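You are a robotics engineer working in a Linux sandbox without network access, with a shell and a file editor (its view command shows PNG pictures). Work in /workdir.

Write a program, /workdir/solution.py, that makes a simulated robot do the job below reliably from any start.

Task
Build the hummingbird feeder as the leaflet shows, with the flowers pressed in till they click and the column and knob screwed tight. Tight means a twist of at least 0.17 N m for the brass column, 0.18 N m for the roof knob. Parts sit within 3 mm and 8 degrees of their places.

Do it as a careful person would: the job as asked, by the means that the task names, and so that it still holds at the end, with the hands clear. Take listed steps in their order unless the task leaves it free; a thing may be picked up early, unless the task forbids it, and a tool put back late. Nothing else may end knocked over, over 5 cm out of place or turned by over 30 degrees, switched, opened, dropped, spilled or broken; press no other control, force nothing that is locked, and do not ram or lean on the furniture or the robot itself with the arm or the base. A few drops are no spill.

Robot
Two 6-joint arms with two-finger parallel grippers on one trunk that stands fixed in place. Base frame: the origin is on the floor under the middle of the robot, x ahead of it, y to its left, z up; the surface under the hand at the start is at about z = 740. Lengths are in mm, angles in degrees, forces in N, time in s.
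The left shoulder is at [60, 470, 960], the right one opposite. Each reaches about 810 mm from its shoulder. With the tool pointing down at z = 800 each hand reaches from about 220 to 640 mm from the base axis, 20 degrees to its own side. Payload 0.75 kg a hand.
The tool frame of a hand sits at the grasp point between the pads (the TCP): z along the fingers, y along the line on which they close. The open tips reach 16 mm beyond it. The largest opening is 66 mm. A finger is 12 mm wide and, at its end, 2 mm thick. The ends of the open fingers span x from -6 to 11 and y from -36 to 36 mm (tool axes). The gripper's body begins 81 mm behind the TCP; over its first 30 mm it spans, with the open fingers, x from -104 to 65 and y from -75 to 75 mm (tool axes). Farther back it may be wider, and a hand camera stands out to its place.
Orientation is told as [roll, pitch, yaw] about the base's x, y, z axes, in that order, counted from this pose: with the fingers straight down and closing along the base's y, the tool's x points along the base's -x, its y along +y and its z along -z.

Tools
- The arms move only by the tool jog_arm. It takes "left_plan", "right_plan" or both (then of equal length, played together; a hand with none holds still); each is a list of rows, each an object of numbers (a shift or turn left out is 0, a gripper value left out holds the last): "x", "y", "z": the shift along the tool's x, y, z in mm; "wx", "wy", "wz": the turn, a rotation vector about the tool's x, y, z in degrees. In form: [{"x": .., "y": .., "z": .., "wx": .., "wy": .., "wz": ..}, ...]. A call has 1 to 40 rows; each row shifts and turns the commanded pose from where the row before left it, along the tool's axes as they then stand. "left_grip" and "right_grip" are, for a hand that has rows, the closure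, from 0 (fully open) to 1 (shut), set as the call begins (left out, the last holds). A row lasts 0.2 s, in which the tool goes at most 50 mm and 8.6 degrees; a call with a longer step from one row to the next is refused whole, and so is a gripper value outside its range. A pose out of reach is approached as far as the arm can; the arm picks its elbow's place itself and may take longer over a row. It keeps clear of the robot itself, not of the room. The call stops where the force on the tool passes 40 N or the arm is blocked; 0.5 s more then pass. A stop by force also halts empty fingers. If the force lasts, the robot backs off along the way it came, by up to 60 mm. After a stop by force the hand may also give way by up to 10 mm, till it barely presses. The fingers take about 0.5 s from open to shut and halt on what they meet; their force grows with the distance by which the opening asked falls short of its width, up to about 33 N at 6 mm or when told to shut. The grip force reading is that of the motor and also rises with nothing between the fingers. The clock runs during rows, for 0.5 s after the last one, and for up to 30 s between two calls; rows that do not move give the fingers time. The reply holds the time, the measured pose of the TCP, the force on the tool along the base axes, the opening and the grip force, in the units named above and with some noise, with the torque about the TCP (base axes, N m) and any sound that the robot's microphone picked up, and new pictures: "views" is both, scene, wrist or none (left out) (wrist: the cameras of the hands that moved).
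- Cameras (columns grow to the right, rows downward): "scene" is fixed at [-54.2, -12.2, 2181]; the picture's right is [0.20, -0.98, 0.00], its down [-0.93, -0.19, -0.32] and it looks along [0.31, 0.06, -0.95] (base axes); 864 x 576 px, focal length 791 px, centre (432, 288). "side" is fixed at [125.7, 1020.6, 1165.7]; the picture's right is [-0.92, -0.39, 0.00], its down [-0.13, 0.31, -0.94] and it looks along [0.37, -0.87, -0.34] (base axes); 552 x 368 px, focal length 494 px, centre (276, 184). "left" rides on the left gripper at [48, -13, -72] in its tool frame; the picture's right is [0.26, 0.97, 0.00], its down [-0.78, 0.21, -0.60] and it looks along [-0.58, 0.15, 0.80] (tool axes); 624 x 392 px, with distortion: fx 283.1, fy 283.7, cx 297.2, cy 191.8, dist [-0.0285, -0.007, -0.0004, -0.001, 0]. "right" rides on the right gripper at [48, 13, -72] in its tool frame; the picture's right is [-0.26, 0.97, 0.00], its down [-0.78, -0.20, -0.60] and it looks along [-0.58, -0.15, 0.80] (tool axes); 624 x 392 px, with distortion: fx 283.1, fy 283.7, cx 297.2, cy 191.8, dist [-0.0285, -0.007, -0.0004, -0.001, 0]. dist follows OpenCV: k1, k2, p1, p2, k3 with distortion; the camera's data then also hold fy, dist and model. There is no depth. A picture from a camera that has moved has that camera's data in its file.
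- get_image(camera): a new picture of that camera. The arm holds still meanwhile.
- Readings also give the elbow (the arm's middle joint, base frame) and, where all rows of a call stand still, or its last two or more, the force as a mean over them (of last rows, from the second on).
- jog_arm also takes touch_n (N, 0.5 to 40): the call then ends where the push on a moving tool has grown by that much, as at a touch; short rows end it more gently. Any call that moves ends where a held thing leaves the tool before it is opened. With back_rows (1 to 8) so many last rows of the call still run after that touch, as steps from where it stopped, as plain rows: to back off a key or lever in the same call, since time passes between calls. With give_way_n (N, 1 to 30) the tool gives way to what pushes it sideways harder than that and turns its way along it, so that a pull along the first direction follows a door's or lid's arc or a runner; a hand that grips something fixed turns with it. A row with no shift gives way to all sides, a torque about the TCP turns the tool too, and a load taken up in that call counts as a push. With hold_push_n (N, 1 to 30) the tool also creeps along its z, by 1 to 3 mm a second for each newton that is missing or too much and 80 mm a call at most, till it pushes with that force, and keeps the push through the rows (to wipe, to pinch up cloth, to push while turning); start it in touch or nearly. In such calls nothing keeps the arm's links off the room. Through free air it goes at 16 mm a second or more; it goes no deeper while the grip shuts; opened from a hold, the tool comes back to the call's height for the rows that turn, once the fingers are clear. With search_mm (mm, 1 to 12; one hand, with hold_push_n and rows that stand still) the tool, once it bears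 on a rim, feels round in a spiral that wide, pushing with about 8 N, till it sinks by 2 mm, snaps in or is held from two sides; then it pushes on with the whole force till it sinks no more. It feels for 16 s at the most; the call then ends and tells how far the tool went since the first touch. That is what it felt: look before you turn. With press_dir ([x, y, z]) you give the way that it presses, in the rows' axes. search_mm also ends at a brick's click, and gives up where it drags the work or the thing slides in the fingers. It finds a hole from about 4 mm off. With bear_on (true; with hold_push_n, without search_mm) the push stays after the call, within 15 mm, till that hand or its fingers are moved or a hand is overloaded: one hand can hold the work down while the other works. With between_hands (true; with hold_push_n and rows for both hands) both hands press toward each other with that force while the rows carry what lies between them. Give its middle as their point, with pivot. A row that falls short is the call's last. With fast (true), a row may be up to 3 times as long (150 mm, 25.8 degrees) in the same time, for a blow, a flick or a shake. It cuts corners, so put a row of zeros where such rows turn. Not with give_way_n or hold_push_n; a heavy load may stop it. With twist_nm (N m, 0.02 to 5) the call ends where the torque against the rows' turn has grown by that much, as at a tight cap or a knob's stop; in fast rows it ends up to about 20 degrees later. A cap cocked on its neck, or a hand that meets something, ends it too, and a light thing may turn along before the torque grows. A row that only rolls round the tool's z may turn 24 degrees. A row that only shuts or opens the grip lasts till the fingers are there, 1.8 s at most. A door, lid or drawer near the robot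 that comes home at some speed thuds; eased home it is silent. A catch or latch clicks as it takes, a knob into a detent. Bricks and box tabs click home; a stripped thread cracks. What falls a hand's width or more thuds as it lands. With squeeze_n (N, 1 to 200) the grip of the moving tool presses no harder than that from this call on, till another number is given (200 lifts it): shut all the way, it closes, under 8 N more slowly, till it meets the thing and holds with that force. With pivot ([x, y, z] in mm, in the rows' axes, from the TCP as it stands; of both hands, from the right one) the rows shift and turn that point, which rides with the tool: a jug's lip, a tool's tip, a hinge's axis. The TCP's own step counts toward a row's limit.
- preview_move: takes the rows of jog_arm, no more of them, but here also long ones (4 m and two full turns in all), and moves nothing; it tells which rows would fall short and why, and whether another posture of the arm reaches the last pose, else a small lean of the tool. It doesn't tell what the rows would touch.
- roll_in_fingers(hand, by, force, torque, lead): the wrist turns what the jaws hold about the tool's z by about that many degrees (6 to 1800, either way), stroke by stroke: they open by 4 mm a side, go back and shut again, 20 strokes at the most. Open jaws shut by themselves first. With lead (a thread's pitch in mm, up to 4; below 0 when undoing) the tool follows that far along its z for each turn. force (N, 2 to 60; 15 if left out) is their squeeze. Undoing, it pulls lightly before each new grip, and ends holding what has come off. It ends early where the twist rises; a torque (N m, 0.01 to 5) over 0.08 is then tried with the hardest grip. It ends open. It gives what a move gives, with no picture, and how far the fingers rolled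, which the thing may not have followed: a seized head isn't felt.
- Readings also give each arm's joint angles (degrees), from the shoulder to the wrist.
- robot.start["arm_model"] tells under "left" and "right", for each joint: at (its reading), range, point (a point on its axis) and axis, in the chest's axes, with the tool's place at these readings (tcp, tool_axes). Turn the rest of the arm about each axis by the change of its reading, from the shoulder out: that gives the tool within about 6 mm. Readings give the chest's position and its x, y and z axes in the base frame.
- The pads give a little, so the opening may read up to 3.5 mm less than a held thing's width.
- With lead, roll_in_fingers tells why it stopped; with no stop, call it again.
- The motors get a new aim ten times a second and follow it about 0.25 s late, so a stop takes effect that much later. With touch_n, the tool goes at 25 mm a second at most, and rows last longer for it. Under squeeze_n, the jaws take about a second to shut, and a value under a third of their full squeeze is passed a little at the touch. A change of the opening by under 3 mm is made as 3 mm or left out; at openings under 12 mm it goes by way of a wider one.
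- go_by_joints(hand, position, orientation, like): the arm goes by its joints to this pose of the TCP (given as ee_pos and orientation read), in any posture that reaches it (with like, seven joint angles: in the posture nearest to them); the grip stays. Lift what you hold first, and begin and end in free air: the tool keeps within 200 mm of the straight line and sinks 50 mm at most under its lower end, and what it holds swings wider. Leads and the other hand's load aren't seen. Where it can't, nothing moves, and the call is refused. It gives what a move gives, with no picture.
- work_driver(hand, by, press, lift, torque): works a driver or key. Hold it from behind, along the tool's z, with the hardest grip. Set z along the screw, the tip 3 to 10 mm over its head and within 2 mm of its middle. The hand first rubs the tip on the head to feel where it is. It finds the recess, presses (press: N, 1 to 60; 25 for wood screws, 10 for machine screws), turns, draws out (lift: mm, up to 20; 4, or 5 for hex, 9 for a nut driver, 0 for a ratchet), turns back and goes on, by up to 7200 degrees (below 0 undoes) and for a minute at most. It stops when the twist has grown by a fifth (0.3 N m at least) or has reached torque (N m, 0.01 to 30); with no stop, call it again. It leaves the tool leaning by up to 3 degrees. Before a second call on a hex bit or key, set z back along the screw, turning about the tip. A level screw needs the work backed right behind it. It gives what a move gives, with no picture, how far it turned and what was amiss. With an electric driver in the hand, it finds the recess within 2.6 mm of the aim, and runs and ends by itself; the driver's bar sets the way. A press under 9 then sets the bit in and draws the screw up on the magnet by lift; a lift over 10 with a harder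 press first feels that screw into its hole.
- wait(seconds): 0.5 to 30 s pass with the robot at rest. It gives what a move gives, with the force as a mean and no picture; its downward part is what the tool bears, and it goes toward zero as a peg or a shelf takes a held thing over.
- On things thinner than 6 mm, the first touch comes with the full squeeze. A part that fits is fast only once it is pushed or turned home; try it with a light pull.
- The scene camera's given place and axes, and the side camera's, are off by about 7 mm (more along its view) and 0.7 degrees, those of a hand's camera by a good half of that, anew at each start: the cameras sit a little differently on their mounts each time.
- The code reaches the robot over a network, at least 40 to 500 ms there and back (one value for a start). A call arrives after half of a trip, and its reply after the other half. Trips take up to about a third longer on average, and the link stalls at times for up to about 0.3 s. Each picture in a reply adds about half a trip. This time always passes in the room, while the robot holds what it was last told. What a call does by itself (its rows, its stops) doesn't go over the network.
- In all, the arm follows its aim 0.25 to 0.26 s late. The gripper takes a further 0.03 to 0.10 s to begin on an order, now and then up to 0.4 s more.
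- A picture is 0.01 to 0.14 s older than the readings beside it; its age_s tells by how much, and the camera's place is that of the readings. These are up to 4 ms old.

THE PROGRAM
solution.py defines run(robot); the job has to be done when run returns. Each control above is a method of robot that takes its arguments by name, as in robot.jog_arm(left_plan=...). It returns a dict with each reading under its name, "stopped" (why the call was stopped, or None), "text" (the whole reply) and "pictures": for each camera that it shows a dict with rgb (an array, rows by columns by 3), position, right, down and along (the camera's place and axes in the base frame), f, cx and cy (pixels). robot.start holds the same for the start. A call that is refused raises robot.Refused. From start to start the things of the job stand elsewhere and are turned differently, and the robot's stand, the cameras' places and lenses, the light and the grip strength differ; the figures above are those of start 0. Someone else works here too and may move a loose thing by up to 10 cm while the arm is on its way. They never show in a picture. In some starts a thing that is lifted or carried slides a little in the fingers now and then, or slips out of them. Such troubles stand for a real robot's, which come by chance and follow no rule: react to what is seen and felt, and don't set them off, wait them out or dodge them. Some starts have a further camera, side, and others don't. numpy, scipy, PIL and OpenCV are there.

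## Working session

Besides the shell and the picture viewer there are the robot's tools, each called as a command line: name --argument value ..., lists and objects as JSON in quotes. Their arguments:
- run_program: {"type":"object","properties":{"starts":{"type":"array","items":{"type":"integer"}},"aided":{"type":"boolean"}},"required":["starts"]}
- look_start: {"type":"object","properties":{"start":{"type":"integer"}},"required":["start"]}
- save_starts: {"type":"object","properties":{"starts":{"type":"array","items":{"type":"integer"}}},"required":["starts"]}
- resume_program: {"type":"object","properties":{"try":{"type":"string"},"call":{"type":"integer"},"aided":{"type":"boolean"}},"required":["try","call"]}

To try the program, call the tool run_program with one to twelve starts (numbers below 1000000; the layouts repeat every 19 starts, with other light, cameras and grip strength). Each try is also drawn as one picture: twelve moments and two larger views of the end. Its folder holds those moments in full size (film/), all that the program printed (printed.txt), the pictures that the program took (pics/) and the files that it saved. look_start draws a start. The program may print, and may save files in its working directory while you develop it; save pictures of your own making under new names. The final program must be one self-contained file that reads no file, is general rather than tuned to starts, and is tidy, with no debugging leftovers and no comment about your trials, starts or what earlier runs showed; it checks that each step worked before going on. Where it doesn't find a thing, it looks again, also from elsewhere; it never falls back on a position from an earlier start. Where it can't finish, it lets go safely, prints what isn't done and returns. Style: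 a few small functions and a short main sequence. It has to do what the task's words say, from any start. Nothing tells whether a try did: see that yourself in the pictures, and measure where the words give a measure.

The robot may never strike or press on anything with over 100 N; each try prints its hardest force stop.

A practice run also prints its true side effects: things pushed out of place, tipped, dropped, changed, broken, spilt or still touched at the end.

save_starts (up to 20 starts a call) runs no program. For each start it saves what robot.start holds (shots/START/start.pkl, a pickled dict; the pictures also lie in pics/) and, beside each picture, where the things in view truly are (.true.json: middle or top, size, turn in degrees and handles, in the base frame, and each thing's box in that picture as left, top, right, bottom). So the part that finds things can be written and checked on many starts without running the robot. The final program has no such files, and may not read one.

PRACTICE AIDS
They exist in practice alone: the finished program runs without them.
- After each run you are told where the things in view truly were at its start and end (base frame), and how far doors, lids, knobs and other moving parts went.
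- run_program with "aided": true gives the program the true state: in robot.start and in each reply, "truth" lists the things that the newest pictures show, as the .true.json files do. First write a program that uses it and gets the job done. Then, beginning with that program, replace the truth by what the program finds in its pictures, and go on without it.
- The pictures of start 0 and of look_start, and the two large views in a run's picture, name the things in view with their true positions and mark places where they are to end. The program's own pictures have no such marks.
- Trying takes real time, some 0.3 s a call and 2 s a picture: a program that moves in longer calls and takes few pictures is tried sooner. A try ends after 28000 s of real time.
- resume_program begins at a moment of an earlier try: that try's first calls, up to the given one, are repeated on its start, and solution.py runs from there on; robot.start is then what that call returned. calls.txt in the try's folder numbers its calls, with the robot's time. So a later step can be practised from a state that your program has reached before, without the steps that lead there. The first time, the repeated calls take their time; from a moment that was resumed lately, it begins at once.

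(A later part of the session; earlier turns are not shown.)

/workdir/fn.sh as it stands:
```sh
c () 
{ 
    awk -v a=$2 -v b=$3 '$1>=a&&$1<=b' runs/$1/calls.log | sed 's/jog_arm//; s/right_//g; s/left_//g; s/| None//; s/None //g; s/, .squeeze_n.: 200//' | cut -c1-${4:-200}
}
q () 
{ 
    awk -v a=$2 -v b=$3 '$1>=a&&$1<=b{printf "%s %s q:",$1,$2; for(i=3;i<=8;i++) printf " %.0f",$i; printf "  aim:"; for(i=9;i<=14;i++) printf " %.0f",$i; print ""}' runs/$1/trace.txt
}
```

run_program --starts '[7,6,3,1,16]' --aided true

```text
start 7: the program ran to its end; ended at 1179 s after 560 calls; force stops 0; side effects: none; picture: runs/042_start7/film.png
truly, at the start (base frame, mm): feeder foot middle [445.0, 58.0, 824.0], turned -97.0 degrees; ant moat middle [323.0, 246.0, 757.0], turned 138.0 degrees; bamboo spacer middle [294.0, 4.0, 757.0], turned 87.0 degrees; perch ring middle [481.0, 375.0, 750.0], turned -93.0 degrees; nectar basin middle [481.0, 212.0, 754.0], turned -88.0 degrees; feeder cover middle [474.0, -97.0, 750.0], turned -84.0 degrees; feeder roof middle [488.0, -267.0, 757.0], turned -90.0 degrees; feeder flower middle [412.0, -373.0, 753.0], turned -111.0 degrees; feeder flower middle [341.0, 130.0, 753.0], turned -51.0 degrees; feeder flower middle [293.0, -332.0, 753.0], turned 60.0 degrees; feeder flower middle [331.0, 57.0, 753.0], turned -155.0 degrees; brass column middle [312.0, -232.0, 752.0], turned 163.0 degrees; roof knob middle [492.0, -375.0, 755.0], turned 178.0 degrees; shaft cap middle [385.0, -441.0, 758.0], turned -90.0 degrees; steel thumb nut middle [385.0, -511.0, 757.0], turned -90.0 degrees; little crank middle [450.0, -529.0, 781.0], turned -90.0 degrees
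truly, at the end (base frame, mm): feeder foot middle [338.0, 122.0, 824.0], turned 135.0 degrees; ant moat middle [338.0, 122.0, 775.0], turned 45.0 degrees; bamboo spacer middle [338.0, 121.0, 809.0], turned 26.0 degrees; perch ring middle [338.0, 122.0, 836.0], turned -136.0 degrees; nectar basin middle [338.0, 122.0, 860.0], turned -137.0 degrees; feeder cover middle [481.0, -66.0, 750.0], turned -90.0 degrees; feeder roof middle [488.0, -267.0, 757.0], turned -90.0 degrees; feeder flower middle [412.0, -373.0, 753.0], turned -111.0 degrees; feeder flower middle [392.0, 227.0, 754.0], turned 46.0 degrees; feeder flower middle [293.0, -332.0, 753.0], turned 60.0 degrees; feeder flower middle [402.0, 278.0, 754.0], turned -45.0 degrees; brass column middle [312.0, -232.0, 752.0], turned 163.0 degrees; roof knob middle [492.0, -375.0, 755.0], turned 178.0 degrees; shaft cap middle [385.0, -441.0, 758.0], turned -90.0 degrees; steel thumb nut middle [385.0, -511.0, 757.0], turned -90.0 degrees; little crank middle [450.0, -529.0, 781.0], turned -90.0 degrees
Trouble: the feeder is not where it was
Trouble: something keeps the fingers from the cover
Trouble: something keeps the fingers from the cover
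Trouble: something keeps the fingers from the cover
Trouble: no free way for the right hand
Trouble: something keeps the fingers from the cover
Trouble: something keeps the fingers from the cover
Giving up, as this step keeps going wrong. Not done: cover, flower, flower, flower, flower, column, screwing t

start 6: the program ran to its end; ended at 3835 s after 1333 calls; force stops 0; side effects: none; picture: runs/042_start6/film.png
truly, at the start (base frame, mm): feeder foot middle [489.0, 13.0, 824.0], turned -95.0 degrees; ant moat middle [361.0, 149.0, 757.0], turned -160.0 degrees; bamboo spacer middle [305.0, 253.0, 757.0], turned 72.0 degrees; perch ring middle [473.0, 331.0, 750.0], turned -91.0 degrees; nectar basin middle [504.0, 161.0, 754.0], turned -92.0 degrees; feeder cover middle [495.0, -150.0, 750.0], turned -90.0 degrees; feeder roof middle [498.0, -317.0, 757.0], turned -90.0 degrees; feeder flower middle [300.0, -444.0, 753.0], turned -31.0 degrees; feeder flower middle [379.0, 19.0, 753.0], turned 26.0 degrees; feeder flower middle [297.0, -1.0, 753.0], turned 113.0 degrees; feeder flower middle [294.0, -104.0, 753.0], turned 155.0 degrees; brass column middle [388.0, -88.0, 751.0], turned -5.0 degrees; roof knob middle [301.0, -225.0, 755.0], turned -31.0 degrees; crab trap leaflet middle [681.0, -207.0, 873.0], turned 90.0 degrees; shaft cap middle [385.0, -491.0, 758.0], turned -90.0 degrees
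truly, at the end (base frame, mm): feeder foot middle [338.0, 41.0, 824.0], turned 131.0 degrees; ant moat middle [338.0, 41.0, 775.0], turned -136.0 degrees; bamboo spacer middle [338.0, 41.0, 809.0], turned 97.0 degrees; perch ring middle [338.0, 41.0, 836.0], turned -139.0 degrees; nectar basin middle [338.0, 41.0, 860.0], turned -142.0 degrees; feeder cover middle [338.0, 41.0, 884.0], turned -55.0 degrees; feeder roof middle [498.0, -317.0, 757.0], turned -90.0 degrees; feeder flower middle [363.0, 6.0, 880.0], turned -112.0 degrees; feeder flower middle [313.0, 76.0, 880.0], turned 97.0 degrees; feeder flower middle [303.0, 16.0, 880.0], turned -170.0 degrees; feeder flower middle [373.0, 66.0, 880.0], turned 97.0 degrees; brass column middle [388.0, -88.0, 751.0], turned -5.0 degrees; roof knob middle [301.0, -225.0, 755.0], turned -31.0 degrees; shaft cap middle [385.0, -491.0, 758.0], turned -90.0 degrees; steel thumb nut middle [385.0, -561.0, 757.0], turned -90.0 degrees; little crank middle [450.0, -579.0, 781.0], turned -90.0 degrees
Trouble: something keeps the fingers from the column
Trouble: the column is nowhere to be seen
Trouble: the column is nowhere to be seen
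Trouble: the column is nowhere to be seen
Trouble: the column is nowhere to be seen
Trouble: the column is nowhere to be seen
Giving up, as this step keeps going wrong. Not done: column, screwing the column, roof, knob, screwing the kno

start 3: the program ran to its end; ended at 1298 s after 770 calls; force stops 0; side effects: none; picture: runs/042_start3/film.png
truly, at the start (base frame, mm): feeder foot middle [425.0, 57.0, 824.0], turned -87.0 degrees; ant moat middle [381.0, 239.0, 757.0], turned -67.0 degrees; bamboo spacer middle [353.0, -84.0, 757.0], turned 77.0 degrees; perch ring middle [528.0, 377.0, 750.0], turned -90.0 degrees; nectar basin middle [522.0, 209.0, 754.0], turned -83.0 degrees; feeder cover middle [552.0, -99.0, 750.0], turned -88.0 degrees; feeder roof middle [546.0, -260.0, 757.0], turned -87.0 degrees; feeder flower middle [513.0, -367.0, 753.0], turned 158.0 degrees; feeder flower middle [334.0, -147.0, 753.0], turned -100.0 degrees; feeder flower middle [532.0, 35.0, 753.0], turned 90.0 degrees; feeder flower middle [382.0, -152.0, 749.0], turned -48.0 degrees; brass column middle [332.0, -276.0, 751.0], turned -179.0 degrees; roof knob middle [419.0, -258.0, 763.0], turned -79.0 degrees; shaft cap middle [435.0, -441.0, 758.0], turned -90.0 degrees
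truly, at the end (base frame, mm): feeder foot middle [381.0, 85.0, 824.0], turned -149.0 degrees; ant moat middle [381.0, 84.0, 775.0], turned 120.0 degrees; bamboo spacer middle [382.0, 84.0, 809.0], turned -9.0 degrees; perch ring middle [381.0, 85.0, 836.0], turned -155.0 degrees; nectar basin middle [381.0, 85.0, 860.0], turned -153.0 degrees; feeder cover middle [381.0, 85.0, 884.0], turned -66.0 degrees; feeder roof middle [381.0, 85.0, 949.0], turned -147.0 degrees; feeder flower middle [399.0, 46.0, 880.0], turned -4.0 degrees; feeder flower middle [342.0, 67.0, 880.0], turned 159.0 degrees; feeder flower middle [421.0, 103.0, 880.0], turned 59.0 degrees; brass column middle [381.0, 85.0, 936.0], turned -93.0 degrees; roof knob middle [381.0, 85.0, 981.0], turned -147.0 degrees; shaft cap middle [435.0, -441.0, 758.0], turned -90.0 degrees; steel thumb nut middle [435.0, -511.0, 757.0], turned -90.0 degrees; little crank middle [500.0, -529.0, 781.0], turned -90.0 degrees; steel thumb nut middle [435.0, -581.0, 757.0], turned -90.0 degrees
The feeder is built.

start 1: the program ran to its end; ended at 2512 s after 1563 calls; force stops 1, the hardest at 40 N; side effects: none; picture: runs/042_start1/film.png
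truly, at the start (base frame, mm): feeder foot middle [457.0, 11.0, 824.0], turned -98.0 degrees; ant moat middle [325.0, 238.0, 757.0], turned -18.0 degrees; bamboo spacer middle [305.0, -146.0, 757.0], turned 97.0 degrees; perch ring middle [478.0, 327.0, 750.0], turned -90.0 degrees; nectar basin middle [496.0, 157.0, 754.0], turned -90.0 degrees; feeder cover middle [483.0, -152.0, 750.0], turned -15.0 degrees; feeder roof middle [484.0, -337.0, 757.0], turned -90.0 degrees; feeder flower middle [331.0, 46.0, 753.0], turned -153.0 degrees; feeder flower middle [284.0, -349.0, 753.0], turned 155.0 degrees; feeder flower middle [301.0, -62.0, 753.0], turned -137.0 degrees; feeder flower middle [391.0, 131.0, 753.0], turned 153.0 degrees; brass column middle [297.0, -251.0, 751.0], turned -1.0 degrees; roof knob middle [354.0, -75.0, 755.0], turned -75.0 degrees; shaft cap middle [385.0, -491.0, 758.0], turned -90.0 degrees; crab trap leaflet middle [681.0, -207.0, 873.0], turned 90.0 degrees; steel thumb nut middle [385.0, -561.0, 757.0], turned -90.0 degrees
truly, at the end (base frame, mm): feeder foot middle [361.0, 68.0, 824.0], turned -149.0 degrees; ant moat middle [361.0, 68.0, 775.0], turned 123.0 degrees; bamboo spacer middle [360.0, 67.0, 809.0], turned -20.0 degrees; perch ring middle [361.0, 68.0, 836.0], turned -152.0 degrees; nectar basin middle [361.0, 68.0, 860.0], turned -64.0 degrees; feeder cover middle [361.0, 68.0, 884.0], turned -66.0 degrees; feeder roof middle [361.0, 68.0, 949.0], turned -4.0 degrees; feeder flower middle [344.0, 107.0, 880.0], turned -96.0 degrees; feeder flower middle [379.0, 28.0, 880.0], turned 40.0 degrees; feeder flower middle [401.0, 85.0, 880.0], turned 144.0 degrees; feeder flower middle [322.0, 50.0, 880.0], turned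 148.0 degrees; brass column middle [361.0, 68.0, 936.0], turned 156.0 degrees; roof knob middle [361.0, 68.0, 981.0], turned -107.0 degrees; shaft cap middle [385.0, -491.0, 758.0], turned -90.0 degrees; steel thumb nut middle [385.0, -561.0, 757.0], turned -90.0 degrees; little crank middle [450.0, -579.0, 781.0], turned -90.0 degrees
Trouble: something keeps the fingers from the perch ring
Trouble: the perch ring does not go in
Trouble: the left hand was stopped: stopped in row 1 (left hand): the force on the tool passed its limit at 40
Trouble: the knob has shifted in the fingers
Trouble: the knob is not where it was
The feeder is built.

start 16: the program ran to its end; ended at 1492 s after 887 calls; force stops 0; side effects: none; picture: runs/042_start16/film.png
truly, at the start (base frame, mm): feeder foot middle [479.0, 1.0, 824.0], turned -78.0 degrees; ant moat middle [345.0, 121.0, 757.0], turned -2.0 degrees; bamboo spacer middle [297.0, 4.0, 757.0], turned -56.0 degrees; perch ring middle [454.0, 407.0, 750.0], turned 89.0 degrees; nectar basin middle [490.0, 202.0, 754.0], turned -100.0 degrees; feeder cover middle [500.0, -148.0, 750.0], turned -90.0 degrees; feeder roof middle [478.0, -344.0, 757.0], turned -2.0 degrees; feeder flower middle [297.0, -144.0, 753.0], turned -113.0 degrees; feeder flower middle [363.0, -88.0, 753.0], turned 20.0 degrees; feeder flower middle [293.0, -401.0, 753.0], turned -27.0 degrees; feeder flower middle [375.0, -416.0, 753.0], turned 1.0 degrees; brass column middle [426.0, -210.0, 751.0], turned -10.0 degrees; roof knob middle [309.0, -303.0, 755.0], turned 121.0 degrees; shaft cap middle [385.0, -491.0, 758.0], turned -90.0 degrees; steel thumb nut middle [385.0, -561.0, 757.0], turned -90.0 degrees; little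 crank middle [450.0, -579.0, 781.0], turned -90.0 degrees
truly, at the end (base frame, mm): feeder foot middle [394.0, 80.0, 824.0], turned -48.0 degrees; ant moat middle [393.0, 81.0, 775.0], turned -49.0 degrees; bamboo spacer middle [393.0, 80.0, 809.0], turned -151.0 degrees; perch ring middle [394.0, 81.0, 836.0], turned 40.0 degrees; nectar basin middle [394.0, 80.0, 860.0], turned -50.0 degrees; feeder cover middle [394.0, 80.0, 884.0], turned -140.0 degrees; feeder roof middle [394.0, 80.0, 949.0], turned -69.0 degrees; feeder flower middle [427.0, 108.0, 880.0], turned -116.0 degrees; feeder flower middle [422.0, 47.0, 880.0], turned 19.0 degrees; feeder flower middle [361.0, 53.0, 880.0], turned 117.0 degrees; brass column middle [394.0, 80.0, 936.0], turned 141.0 degrees; roof knob middle [394.0, 80.0, 981.0], turned -10.0 degrees; shaft cap middle [385.0, -491.0, 758.0], turned -90.0 degrees; steel thumb nut middle [385.0, -561.0, 757.0], turned -90.0 degrees; little crank middle [450.0, -579.0, 781.0], turned -90.0 degrees; steel thumb nut middle [385.0, -631.0, 757.0], turned -90.0 degrees
Trouble: the column is not where it was
Trouble: the right hand was stopped: stopped in row 3 (right hand): the held thing left the tool; the commande
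The feeder is built.
```

```bash
cd /workdir; . ./fn.sh; grep -v -E "^   (press|stroke|drag)" runs/042_start7/log.txt | cut -c1-170 | awk 'NR<28 || /checkpoint 5/{f=/checkpoint 5/?1:f} NR<28||f' | head -62
```

```text
calibration 4154 1579 911 0.125
== checkpoint survey call 38 t 109
  site [441.91  59.78] -> [389.07  80.  ] [510. 641.] 49.0 room 119.0
  plan flower left tilt 0 final [398. 280. 740.] cost 0 here 0
  seen [-0.25 -0.68  0.07  0.06  0.08  0.46] 0.74 0.79
  gripped 26.1 [-1.25  2.05 -1.9 ]
  hold [ 1.48  0.13  1.63  0.07  1.27 -0.05] 0.72 26.1
  set down [ 0.32 -0.33 -1.35 -0.16 -0.03  0.19] [-7.2, 4.0, 11.7]
  plan flower left tilt 0 final [388. 230. 740.] cost 0 here 0
  seen [ 0.03 -0.   -0.23  0.1   0.03 -0.54] 0.66 0.67
  gripped 26.1 [-0.22 -0.01 -0.69]
  hold [ 0.61 -0.    3.1  -0.17  2.13  0.07] 0.74 26.1
  set down [ 0.29 -0.27 -1.81 -0.15 -0.1  -0.09] [-2.4, 1.0, 8.0]
  plan foot left tilt 30 final [389.  80. 740.] cost 5 here 0
  track [ 0.02 -0.32 -0.17 -0.05  0.04  0.18] other hold  top [-0.  -0.  -0.1  0.3] [0.63]
  gripped 12.1 [ 0.14  0.53 -0.56]
  track [-0.33  1.01 -0.05  0.06  0.11 -0.3 ] other [ 0.08 -0.76 -0.48] hold  top [-0.   0.  -0.  -0.5] [0.41]
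== checkpoint 1 call 118 t 249
  plan ant moat left tilt 40 final [392.  79. 766.] cost 32 here 9
  seen [ 2.87 -0.01 -0.65 -0.97  0.24  1.82] 0.59 0.38
  gripped 25.0 [-0.6  -0.76 -0.98]
  hold [-1.81  0.39  3.82 -0.05  0.42  0.37] 0.49 25.0
  track [-1.31 -2.09  0.1  -0.   -0.   -0.65] other [ 2.91  1.75 -0.23] [ 1.09  2.09 -1.08] hold [ 0.43 -0.27  0.03 -0.01 -0.28  0.1 ] top [ 0.  -0.   0.1 -1. ] [0.18 0.4
Trouble: the feeder is not where it was
TROUBLE at call 134
  hold [-0.06  0.05  0.41 -0.    0.09 -0.29] 0.5 25.0
  set down [ 2.17 -1.42 -0.67 -0.29 -0.44  0.22] [-0.4, 0.6, 4.4]
== checkpoint 5 call 317 t 633
  plan cover right tilt 35 final [337. 124. 882.] cost 11 here 4
  seen [ 0.55  0.33  0.56 -0.38 -0.48  0.09] 0.77 0.51
Trouble: something keeps the fingers from the cover
TROUBLE at call 338
  found feeder [335.16 123.95 740.18] -0.0 0.61
  track [ 0.38 -0.94 -0.09 -0.15  0.22 -0.49] other [0.06 1.5  0.77] hold  top [-0.   0.1 -0.1 -1.4] [0.57 0.5  0.   0.76 0.66]
  on the feeder? 0
  found [('cover', array([470.96, -95.74, 740.48]), 1, np.float64(0.79))] of [0.79]
  plan cover right tilt 30 final [336. 123. 881.] cost 19 here 4
  seen [-0.36  0.38  0.42  0.12 -0.11  0.15] 0.81 0.56
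Trouble: something keeps the fingers from the cover
TROUBLE at call 378
  found feeder [335.3  123.85 740.14] -0.0 0.61
  track [ 0.32 -0.82 -0.05 -0.2   0.21 -0.41] other [0.46 1.7  0.19] hold  top [-0.   0.  -0.1  0.4] [0.58 0.52 0.   0.76 0.66]
  on the feeder? 0
  found [('cover', array([485.05, -92.72, 740.44]), 1, np.float64(0.8))] of [0.8]
  plan cover right tilt -30 final [336. 123. 881.] cost 24 here 4
  seen [ 0.04  0.09  0.31 -0.16 -0.23 -0.19] 0.86 0.57
Trouble: something keeps the fingers from the cover
TROUBLE at call 421
  found feeder [335.22 123.62 740.25] -0.0 0.62
  track [ 0.55 -0.98 -0.13 -0.13  0.3  -0.04] other [-0.01  1.98  0.75] hold  top [-0.   0.1 -0.2 -0.1] [0.6  0.5  0.   0.74 0.65]
  on the feeder? 0
  found [('cover', array([482.74, -85.77, 740.42]), 1, np.float64(0.8))] of [0.8]
  plan cover left tilt 50 final [336. 123. 882.] cost 27 here 10
  seen [ 0.57 -0.05 -0.2   0.22 -0.34  0.02] 0.79 0.42
  gripped 25.4 [ 0.16 -1.06 -1.56]
  hold [ 1.44  0.21 -1.23 -0.1  -0.14 -0.17] 0.76 25.4
Trouble: no free way for the right hand
TROUBLE at call 460
  hold [-1.   -0.02  3.46  0.41 -0.93  0.11] 0.57 25.4
  set down [ 0.93 -1.33 -0.52 -0.66  0.14  0.55] [2.8, -1.3, 8.5]
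  found feeder [335.09 123.86 740.19] 0.0 0.62
  track [-0.37 -1.25 -0.15 -0.17  0.26 -0.83] other [0.47 1.59 0.29] hold  top [ 0.   0.1 -0.  -0.5] [0.58 0.48 0.   0.75 0.65]
```

```bash
cd /workdir; grep -v -E "^   (press|stroke|drag)" runs/042_start6/log.txt | cut -c1-170 | awk '/checkpoint 10/{f=1} f' | head -22
```

```text
== checkpoint 10 call 732 t 1493
  plan column right tilt -55 final [332.  42. 907.] cost 167 here 153
  seen [-0.68  1.15  1.16  0.46  0.78  0.74] 0.74 0.45
Trouble: something keeps the fingers from the column
TROUBLE at call 746
  found feeder [331.89  43.27 739.98] 1.0 0.61
  track [-0.18 -1.97 -2.02  0.09 -0.04 -0.83] other [1.02 1.47 2.43] hold  top [ 0.1  0.1  0.4 -1.3] [0.7  0.58 0.   0.78 0.34 0.75]
  on the feeder? 0
  found [] of [0.12 0.08 0.08 0.05 0.05 0.05]
  on the feeder? 0
  found [] of [0.08 0.09 0.08 0.1  0.13 0.08]
  on the feeder? 0
  found [] of [0.07 0.05 0.07 0.08 0.14 0.07]
  on the feeder? 0
  found [] of [0.05 0.07 0.08 0.08 0.08 0.08]
Trouble: the column is nowhere to be seen
TROUBLE at call 862
  found feeder [331.81  43.2  740.04] 1.0 0.59
  track [-0.23 -2.29 -1.84  0.12 -0.08 -0.23] other [0.89 1.1  2.51] hold  top [ 0.2  0.   0.4 -0.4] [0.68 0.61 0.   0.78 0.31 0.76]
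  on the feeder? 0
  found [] of [0.08 0.04 0.05 0.12 0.04 0.07]
  on the feeder? 0
```

```bash
cd /workdir && ls && wc -l src/*.py
```

```text
__pycache__
arm.py
core.py
dev.py
devkit.py
dump.py
ed.py
exp.py
fn.sh
geo.py
gfit.py
lg.sh
lib0.py
mont.py
old
pics
plot.py
pv.py
runs
shots
solution.py
src
start0
sw.py
t1.py
t10.py
t11.py
t12.py
t13.py
t14.py
t15.py
t16.py
t2.py
t3.py
t4.py
t5.py
t6.py
t7.py
t8.py
t9.py
v
  191 src/a_geometry.py
  268 src/b_vision.py
  191 src/c_arm.py
   81 src/d_parts.py
  176 src/d_search.py
  198 src/e_paths.py
  195 src/f_job.py
  204 src/g_steps.py
  180 src/h_build.py
 1684 total
```

```bash
cd /workdir && cat src/a_geometry.py src/b_vision.py
```

```text
"""Builds the hummingbird feeder with two arms. Lengths are in mm, angles in degrees, poses are 4 x 4 matrices."""
import copy
import functools
import itertools
import operator

import cv2
import numpy as np
from numpy.linalg import inv, norm
from scipy.ndimage import maximum_filter
from scipy.sparse import coo_matrix
from scipy.sparse.csgraph import connected_components
from scipy.spatial import ConvexHull, cKDTree
from scipy.spatial.transform import Rotation

TABLE = 740.0
UP = np.array([0, 0, 1.0])
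HERE = np.eye(4)
DOWN = np.diag([-1.0, 1, -1, 1])
first = operator.itemgetter(0)


class Trouble(Exception):
    """A step did not work."""


# ---------------------------------------------------------------- poses

def pose(shift=(0, 0, 0), turn=(0, 0, 0)):
    """The pose made of a shift and a rotation vector or matrix."""
    T = np.eye(4)
    T[:3, :3] = Rotation.from_rotvec(turn, degrees=True).as_matrix() if np.ndim(turn) == 1 else turn
    T[:3, 3] = shift
    return T


def spin(axis, angle):
    """The turn about the x, y or z axis."""
    i, j = {'x': (1, 2), 'y': (2, 0), 'z': (0, 1)}[axis]
    T = np.eye(4)
    T[i, i] = T[j, j] = np.cos(np.radians(angle))
    T[j, i] = np.sin(np.radians(angle))
    T[i, j] = -T[j, i]
    return T


def lift(height):
    return pose(UP * height)


def twist(T):
    """The shift and the rotation vector of a pose, as six numbers."""
    return np.r_[T[:3, 3], Rotation.from_matrix(T[:3, :3]).as_rotvec(degrees=True)]


def untwist(x):
    return pose(x[:3], x[3:])


def apply(T, points):
    return np.asarray(points) @ T[:3, :3].T + T[:3, 3]


def unit(v):
    return v / (norm(v, axis=-1, keepdims=True) + 1e-12)


def wrap(angle, period=360):
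    return (angle + period / 2) % period - period / 2


def bearing(v):
    return np.degrees(np.arctan2(v[1], v[0]))


def lean(T):
    """The angle between a pose's z axis and the vertical."""
    return np.degrees(np.arccos(np.clip(T[2, 2], -1, 1)))


def between(A, B, step=10.0):
    """Poses along the straight way from A to B."""
    x = twist(inv(A) @ B)
    n = int(max(norm(x[:3]) / step, norm(x[3:]) / 4)) + 1
    return [A @ untwist(x * k / n) for k in range(1, n + 1)]


# ---------------------------------------------------------------- shapes

def ring(radius, z, n, at=(0, 0)):
    a = (np.arange(n) + .5) * 2 * np.pi / n
    return np.c_[at[0] + radius * np.cos(a), at[1] + radius * np.sin(a), np.full(n, float(z))]


def line(a, b, n):
    """Points of a straight edge, each with its direction."""
    return np.c_[a + np.outer((np.arange(n) + .5) / n, b - a), np.tile(unit(b - a), (n, 1))]


class Lump:
    """A convex body, perhaps with a hole, that hides what lies behind it."""

    def __init__(self, corners, hole=None):
        planes = ConvexHull(corners).equations
        self.planes = planes[np.unique(planes.round(4), axis=0, return_index=True)[1]]
        self.hole = hole
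        self.fixed = np.zeros((0, 6))

    def edges(self, eye):
        return self.fixed

    def span(self, points, rays, grow):
        """How far along each ray it enters and leaves the body."""
        room = grow - (points @ self.planes[:, :3].T + self.planes[:, 3])
        rate = rays @ self.planes[:, :3].T
        t = room / np.where(np.abs(rate) < 1e-9, 1e-9, rate)
        return np.where(rate <= -1e-9, t, -1e9).max(1), np.where(rate > -1e-9, t, 1e9).min(1)


class Solid(Lump):
    """An upright cone or prism. `show` names the edges to look for: bottom rim, top rim, walls."""

    def __init__(self, r0, z0, r1, z1, show='btw', sides=0, at=(0, 0), hole=None):
        self.ends, self.at, self.contour = ((r0, z0), (r1, z1)), np.array(at, float), 'w' in show and not sides
        corner = 1 / np.cos(np.pi / sides) if sides else 1
        low, high = (ring(r * corner, z, sides or 24, at) for r, z in self.ends)
        super().__init__(np.r_[low, high], hole)
        edges = [self.fixed] + ([hole.fixed] if hole else [])
        for rim, corners, (r, z) in zip('bt', (low, high), self.ends):
            if rim in show and sides:
                edges += [line(a, b, 2 + int(norm(a - b) / 6)) for a, b in zip(corners, np.roll(corners, 1, 0))]
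            elif rim in show:
                n = 10 + int(r * .7)
                edges.append(np.c_[ring(r, z, n, at), np.cross(UP, ring(1, 0, n))])
        if 'w' in show and sides:
            edges += [line(a, b, 2 + int(norm(a - b) / 7)) for a, b in zip(low, high)]
        self.fixed = np.concatenate(edges)
        profile = [(r0, z0), (r1, z1)] + [(0, z1)] * ('t' in show and not hole)
        self.skin = np.concatenate([ring(r, z, 3 + int(r * .9), at) for a, b in zip(profile, profile[1:])
                                    for r, z in np.linspace(a, b, 2 + int(norm(np.subtract(a, b)) / 9))])
        self.core = ring((r0 + r1) / 4 + (hole.ends[0][0] / 2 if hole else 0), (z0 + z1) / 2, 2 + int(r0 / 3), at)

    def edges(self, eye):
        (r0, z0), (r1, z1) = self.ends
        away = eye[:2] - self.at
        cos = (r0 + (r1 - r0) * (eye[2] - z0) / (z1 - z0)) / (norm(away) + 1e-9)
        if not self.contour or abs(cos) >= 1:
            return self.fixed
        sides = [np.array([np.cos(a), np.sin(a)]) for a in np.radians(bearing(away)) + np.arccos(cos) * np.array([-1, 1])]
        return np.concatenate([self.fixed] + [line(np.r_[self.at + r0 * u, z0], np.r_[self.at + r1 * u, z1], 6) for u in sides])


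class Placed:
    """A solid at a pose within a larger shape."""

    def __init__(self, solid, T):
        self.solid, self.pose, self.back = solid, T, inv(T)
        self.hole = solid.hole and Placed(solid.hole, T)
        self.skin, self.core = apply(T, solid.skin), apply(T, solid.core)

    def edges(self, eye):
        edges = self.solid.edges(apply(self.back, eye))
        return np.c_[apply(self.pose, edges[:, :3]), edges[:, 3:] @ self.back[:3, :3]]

    def span(self, points, rays, grow):
        return self.solid.span(apply(self.back, points), rays @ self.pose[:3, :3], grow)


def hidden(solids, points, eye, grow=-.2):
    """Which points the solids hide from the eye."""
    far = norm(eye - points, axis=1)
    rays = (eye - points) / far[:, None]
    out = np.zeros(len(points), bool)
    for solid in solids:
        enter, leave = solid.span(points, rays, grow)
        enter, leave = np.maximum(enter, .3), np.minimum(leave, far)
        hit = enter < leave
        if solid.hole:
            first, last = solid.hole.span(points, rays, .3 - min(grow, 0))
            hit &= (enter < first) | (leave > last)
        out |= hit
    return out


FINGER = [[(8, 0, 16), (8, 2, 16), (-1, 0, 16), (-1, 2, 16), (19.5, 5.5, -40), (19.5, 26.5, -40), (-29, 7.6, -62), (-29, 30, -62)],
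          [(x, y, z) for x, z in ((20, -40), (27, -44), (31, -51), (31, -58), (22, -80), (-20, -80), (-20, -60)) for y in (6.5, 36)]]
FINGER_EDGES = [((8.46, 2.74, 14), (16.35, 19.67, -25), 14), ((7.5, 0, 15.8), (0, -.1, 15.4), 4), ((-2.54, .17, 12), (-23.08, 5.91, -45), 14)]


def both_fingers(points, width):
    return [(np.array(points) + [0, width / 2, 0]) * [1, side, 1] for side in (-1, 1)]
from a_geometry import *  # BUILD


# ---------------------------------------------------------------- pictures

def camera_pose(picture):
    axes = np.array([picture['right'], picture['down'], picture['along']]).T
    return pose(picture['position'], Rotation.from_matrix(axes).as_matrix())


class View:
    """A picture of a hand's camera, freed of distortion, with the joint readings that go with it."""

    def __init__(self, arm, picture):
        self.focal, self.middle = np.array([picture['f'], picture['fy']]), np.array([picture['cx'], picture['cy']])
        self.size = np.array(picture['rgb'].shape[1::-1])
        self.lens = K = np.r_[np.c_[np.diag(self.focal), self.middle], [UP]]
        maps = cv2.initUndistortRectifyMap(K, np.array(picture['dist'], float), None, K, self.size.tolist(), cv2.CV_32F)
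        self.rgb = cv2.remap(picture['rgb'], *maps, cv2.INTER_CUBIC, borderMode=cv2.BORDER_REPLICATE)
        self.tone = cv2.GaussianBlur(np.sqrt(self.rgb.astype(np.float32) * 255), (0, 0), .6)
        self.arm, self.q = arm, backward(arm.shoulder, camera_pose(picture) @ inv(arm.stated_mount), arm.q)
        self.fingers = [Lump(c) for piece in FINGER for c in both_fingers(piece, arm.width)]
        self.others = []
        self.locate()

    def locate(self):
        self.tool = self.arm.tool(self.q)
        self.camera = self.tool @ self.arm.mount()
        self.eye = self.camera[:3, 3]

    def project(self, points):
        p = (points - self.eye) @ self.camera[:3, :3]
        return p[..., :2] / np.maximum(p[..., 2:], 1) * self.focal + self.middle

    def rays(self, pixels):
        """Directions in the camera's own axes."""
        return unit(np.c_[(pixels - self.middle) / self.focal, np.ones(len(pixels))])

    def sees(self, points, blockers=()):
        pixels = self.project(points)
        free = ((pixels > 4) & (pixels < self.size - 5)).all(1)
        for solids, T in [(self.fingers, self.tool), *self.others, *blockers]:
            free[free] = ~hidden(solids, apply(inv(T), points[free]), apply(inv(T), self.eye), grow=1.)
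        return free

    def clear(self):
        """1 for the pixels that the hands don't cover, else 0."""
        pixels = np.stack(np.meshgrid(*(np.arange(2., n, 4) for n in self.size)), -1)
        free = self.sees(apply(self.camera, 300 * self.rays(pixels.reshape(-1, 2)))).reshape(pixels.shape[:2])
        return cv2.erode(cv2.resize(np.float32(free), self.size.tolist(), interpolation=cv2.INTER_NEAREST), np.ones((9, 9)))

    def outline(self, solids, T, blockers=()):
        """The visible edge points of a shape at a pose, with their pixels and their normals in the picture."""
        eye = apply(inv(T), self.eye)
        edges = np.concatenate([solid.edges(eye) for solid in solids])
        edges = edges[~hidden(solids, edges[:, :3], eye)]
        edges = edges[self.sees(apply(T, edges[:, :3]), blockers)]
        pixels, normals = self.normals(edges, T)
        apart = np.unique(pixels // 4 @ [1, 1000], return_index=True)[1]
        return edges[apart, :3], pixels[apart], normals[apart]

    def normals(self, edges, T):
        pixels = self.project(apply(T, edges[:, :3]))
        along = unit(self.project(apply(T, edges[:, :3] + .1 * edges[:, 3:])) - pixels)
        return pixels, np.c_[-along[:, 1], along[:, 0]]

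    def slopes(self, pixels, normals, reach):
        """Steps along each normal, and how fast the picture changes at each of them."""
        steps = np.arange(-np.ceil(reach) - 1, np.ceil(reach) + 1.01, .5)
        grid = pixels[:, None] + steps[:, None] * normals[:, None]
        profile = sum(sample(self.tone, grid + k * normals[:, None, ::-1] * [1, -1]) for k in (-1, 0, 1)) / 3
        return steps[1:-1], norm(profile[:, 2:] - profile[:, :-2], axis=2)

    def nearest_edges(self, pixels, normals, sigma):
        """How far along each normal the likeliest edge of the picture lies, and a weight from 0 to 1."""
        steps, slope = self.slopes(pixels, normals, 2.5 * sigma)
        a, b, c = slope[:, :-2], slope[:, 1:-1], slope[:, 2:]
        peak = (b >= a) & (b > c)
        offset = steps[1:-1] + .25 * (a - c) / np.minimum(a - 2 * b + c, -1e-6) * peak
        weight = peak * b ** 2 / (b ** 2 + 36) * np.exp(-.5 * (offset / sigma) ** 2)
        best = np.arange(len(pixels)), weight.argmax(1)
        return offset[best], weight[best]

    def rates(self, points, pixels, normals, nudged):
        """How far each edge point moves along its normal when the shape takes these poses, each nudged by .01."""
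        return np.array([((self.project(apply(T, points)) - pixels) * normals).sum(1) / .01 for T in nudged])


def sample(image, pixels):
    return cv2.remap(image, pixels.astype(np.float32), None, cv2.INTER_LINEAR, borderMode=cv2.BORDER_REPLICATE)


def scan(solids, T, views, moves, blockers=()):
    """Tries small moves of a shape from the pose T; gives how far the one that meets the most edges stands out, and that move."""
    score, count, poses = np.zeros(len(moves)), 5, moves @ T
    for view in views:
        points, pixels, normals = view.outline(solids, T, blockers)
        if len(points):
            pixels = view.project(points @ poses[:, :3, :3].transpose(0, 2, 1) + poses[:, None, :3, 3])
            slope = norm(sample(view.tone, pixels + .7 * normals) - sample(view.tone, pixels - .7 * normals), axis=2)
            score += (slope / (slope + 14)).sum(1)
            count += len(points)
    return (score.max() - np.median(score)) / count, moves[score.argmax()]


@functools.cache
def shifts(reach, axes=(0, 1)):
    """A square grid of shifts along two axes."""
    steps = np.linspace(-reach, reach, max(21, reach * 4 // 3 + 1))
    moves = np.tile(HERE, (len(steps) ** 2, 1, 1))
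    moves[:, axes, 3] = list(itertools.product(steps, repeat=2))
    return moves


def adjust(shapes, views, place, spread, sigmas=(3, 2, 1.5, 1, 1), start=0):
    """Finds the numbers x that lay the shapes' edges on those of the pictures; also gives each shape's share of edges that match.

    place(x)[i][k] is the pose of shape k in view i. `spread` tells how far from zero each number may be.
    """
    x, spread = np.zeros(len(spread)) + start, np.array(spread, float)
    for sigma in sigmas:
        poses, nudged = place(x), [place(x + .01 * e) for e in np.eye(len(x))]
        stiffness, pull, matched = np.diag(spread ** -2), -x / spread ** 2, np.zeros((len(shapes), 2))
        for (i, view), (k, solids) in itertools.product(enumerate(views), enumerate(shapes)):
            points, pixels, normals = view.outline(solids, poses[i][k], [other for n, other in enumerate(zip(shapes, poses[i])) if n != k])
            if len(points):
                offset, weight = view.nearest_edges(pixels, normals, sigma)
                rates = view.rates(points, pixels, normals, [other[i][k] for other in nudged]) / sigma
                stiffness, pull = stiffness + rates * weight @ rates.T, pull + rates * weight @ offset / sigma
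                matched[k] += weight.sum(), len(weight)
        x = x + np.linalg.solve(stiffness, pull)
    return x, matched[:, 0] / (matched[:, 1] + 5)


def fit(solids, guess, pivot, views, spread, **options):
    """Fits one shape to the views; gives its score and its pose. The spread is told in the axes of the pivot."""
    offset = inv(pivot) @ guess
    x, scores = adjust([solids], views, lambda x: [[pivot @ untwist(x) @ offset]] * len(views), spread, **options)
    return scores[0], pivot @ untwist(x) @ offset


# ---------------------------------------------------------------- calibration

ERROR_SPREAD = np.array([1.2, .4, .4, 3.5, 2, 3] + [4, 4, 4, .35, .35, .35] + [3, 3, 3])


def features(view):
    """Directions and descriptors of a picture's distinct spots."""
    keys, marks = cv2.SIFT_create(contrastThreshold=.02).detectAndCompute(cv2.cvtColor(view.rgb, cv2.COLOR_RGB2GRAY), None)
    rays, mount = view.rays(np.array([key.pt for key in keys]) - .25), view.arm.mount()
    free = ~hidden(view.fingers, apply(mount, 300 * rays), mount[:3, 3], grow=4)
    return rays[free], np.sqrt(marks / marks.sum(1, keepdims=True))[free]


def matches(a, b):
    likeness = a @ b.T
    best, (second, first) = likeness.argmax(1), np.partition(likeness, -2, axis=1)[:, -2:].T
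    good = np.flatnonzero((likeness.argmax(0)[best] == np.arange(len(a))) & (1 - first < .6 * (1 - second)))
    return np.c_[good, best[good]]


def descend(residuals, x, spread, scales):
    """Robust least squares, with x drawn toward zero as its spread tells."""
    for scale in scales:
        r = residuals(x)
        rates = np.array([residuals(x + .01 * e) - r for e in np.eye(len(x))]) / .01
        weighted = rates / (scale ** 2 + r ** 2)
        x = x - np.linalg.solve(weighted @ rates.T + np.diag(spread ** -2), weighted @ r + x / spread ** 2)
    return x


def find_fingers(arm, views):
    """Sets a camera's mount by the open fingers, which all its views share; gives their misfit as a function of its errors."""
    still = copy.copy(views[0])
    still.tone = np.median([view.tone for view in views], 0)
    edges = np.concatenate([line(*ends, n) for a, b, n in FINGER_EDGES for ends in both_fingers([a, b], 66)])

    def seen(errors):
        still.camera = arm.stated_mount @ untwist(errors)
        still.eye = still.camera[:3, 3]
        return still.normals(edges, HERE)

    normals = seen(np.zeros(6))[1]
    grid = np.array(list(itertools.product(np.arange(-17, 17.1, .8), np.arange(-17, 17.1, .8), np.arange(-15, 16, 3))))
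    pixels = still.project(edges[:, :3] - (grid @ arm.stated_mount[:3, :3].T)[:, None])
    contrast = norm(sample(still.tone, pixels + 3 * normals) - sample(still.tone, pixels - 3 * normals), axis=2)
    errors = np.r_[grid[np.minimum(contrast, 120).sum(1).argmax()], 0, 0, 0]
    for sigma in (3, 2, 1.5, 1, 1, 1):
        pixels, normals = seen(errors)
        offset, weight = still.nearest_edges(pixels, normals, sigma)
        misfit = lambda e: (((seen(e)[0] - pixels) * normals).sum(1) - offset) * np.sqrt(weight)
        errors = descend(misfit, errors, ERROR_SPREAD[6:12], [sigma])
    arm.errors[6:12] = errors
    return misfit


def calibrate(arms, views):
    """Finds the errors of the joint readings, camera mounts and shoulders from spots that several pictures share."""
    misfits = [find_fingers(arm, [view for view in views if view.arm is arm]) for arm in arms]
    rays, marks = zip(*map(features, views))
    begins = np.cumsum([0] + [len(r) for r in rays])
    rays, owner = np.concatenate(rays), np.repeat(np.arange(len(views)), np.diff(begins))
    pairs = (matches(marks[i], marks[j]) + begins[[i, j]] for i, j in itertools.combinations(range(len(views)), 2))
    pairs = np.concatenate([p for p in pairs if len(p) >= 15])

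    def sight(x):
        for arm, errors in zip(arms, x.reshape(2, -1)):
            arm.errors = errors
        cameras = np.array([view.arm.tool(view.q) @ view.arm.mount() for view in views])[owner]
        return cameras[:, :3, 3], np.einsum('nij,nj->ni', cameras[:, :3, :3], rays)

    def pair_gaps(x):
        eyes, lines = sight(x)
        a, b = (np.cross(eyes[pairs[:, 1]] - eyes[pairs[:, 0]], lines[k]) for k in pairs.T)
        return views[0].focal[0] * (a * lines[pairs[:, 1]]).sum(1) / np.sqrt((a * a + b * b).sum(1))

    def track_gaps(x):
        eyes, lines = (a[used] for a in sight(x))
        across = np.eye(3) - lines[:, :, None] * lines[:, None]
        spots = np.linalg.solve((gather @ across.reshape(-1, 9)).reshape(-1, 3, 3) + 1e-9 * np.eye(3),
                                (gather @ np.einsum('nij,nj->ni', across, eyes))[..., None])[..., 0]
        return views[0].focal[0] * np.cross(unit(spots[track] - eyes), lines).ravel()

    def with_fingers(gaps):
        return lambda x: np.concatenate([gaps(x)] + [misfit(e[6:12]) for misfit, e in zip(misfits, x.reshape(2, -1))])

    spread = np.tile(ERROR_SPREAD, 2)
    x = descend(with_fingers(pair_gaps), np.concatenate([arm.errors for arm in arms]), spread, np.repeat([30, 20, 12, 8, 5, 3, 2, 1], 2))
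    good = pairs[np.abs(pair_gaps(x)) < 1]
    label = connected_components(coo_matrix((np.ones(len(good)), good.T), (len(rays),) * 2), directed=False)[1]
    used = np.flatnonzero(np.bincount(label)[label] >= 3)
    track = np.unique(label[used], return_inverse=True)[1]
    gather = coo_matrix((np.ones(len(used)), (track, np.arange(len(used))))).tocsr()
    gaps = track_gaps(descend(with_fingers(track_gaps), x, spread, [.5] * 5))
    for view in views:
        view.locate()
    print('calibration', len(pairs), len(good), len(used), np.median(np.abs(gaps)).round(3))  # DEV
    return len(good) > .25 * len(pairs) and np.median(np.abs(gaps)) < .3


# ---------------------------------------------------------------- the arms' geometry

ELBOW, FOREARM, HAND = np.array([59.55, 0, 300]), 300.0, 199.8
STRETCH = norm(ELBOW) + FOREARM
LOWEST, HIGHEST = np.array([-170, -100, 5, -170, -100, -170]), np.array([170, 67, 173, 170, 121, 170])


def forward(shoulder, q):
    elbow = pose(shoulder, HERE[:3, :3]) @ spin('z', q[0]) @ spin('y', q[1]) @ pose(ELBOW, HERE[:3, :3])
    T = elbow @ spin('y', q[2])
    T[:3, 3] += FOREARM * T[:3, 2]
    T = T @ spin('z', q[3]) @ spin('y', q[4]) @ spin('z', q[5])
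    T[:3, 3] += HAND * T[:3, 2]
    return T


def backward(shoulder, T, near):
    """The joint angles for a pose of the tool, with the wrist turned the way that is nearest to `near`."""
    wrist = T[:3, 3] - HAND * T[:3, 2] - shoulder
    far, upper, rake = norm(wrist), norm(ELBOW), np.arctan2(ELBOW[0], ELBOW[2])
    raised = np.arccos(min(1, (upper ** 2 + far ** 2 - FOREARM ** 2) / (2 * upper * far)))
    bent = np.arccos(min(1, (far ** 2 - upper ** 2 - FOREARM ** 2) / (2 * upper * FOREARM)))
    q = np.r_[bearing(wrist), np.degrees([np.arccos(wrist[2] / far) - raised - rake, bent + rake])]
    M = (spin('z', q[0]) @ spin('y', q[1] + q[2])).T @ T
    q = np.r_[q, bearing(M[:, 2]), lean(M), bearing(M[2, :2] * [-1, 1])]
    flipped = wrap(q * [1, 1, 1, 1, -1, 1] + [0, 0, 0, 180, 0, 180])
    return min(q, flipped, key=lambda option: np.abs(option - near)[3:5].sum())
```

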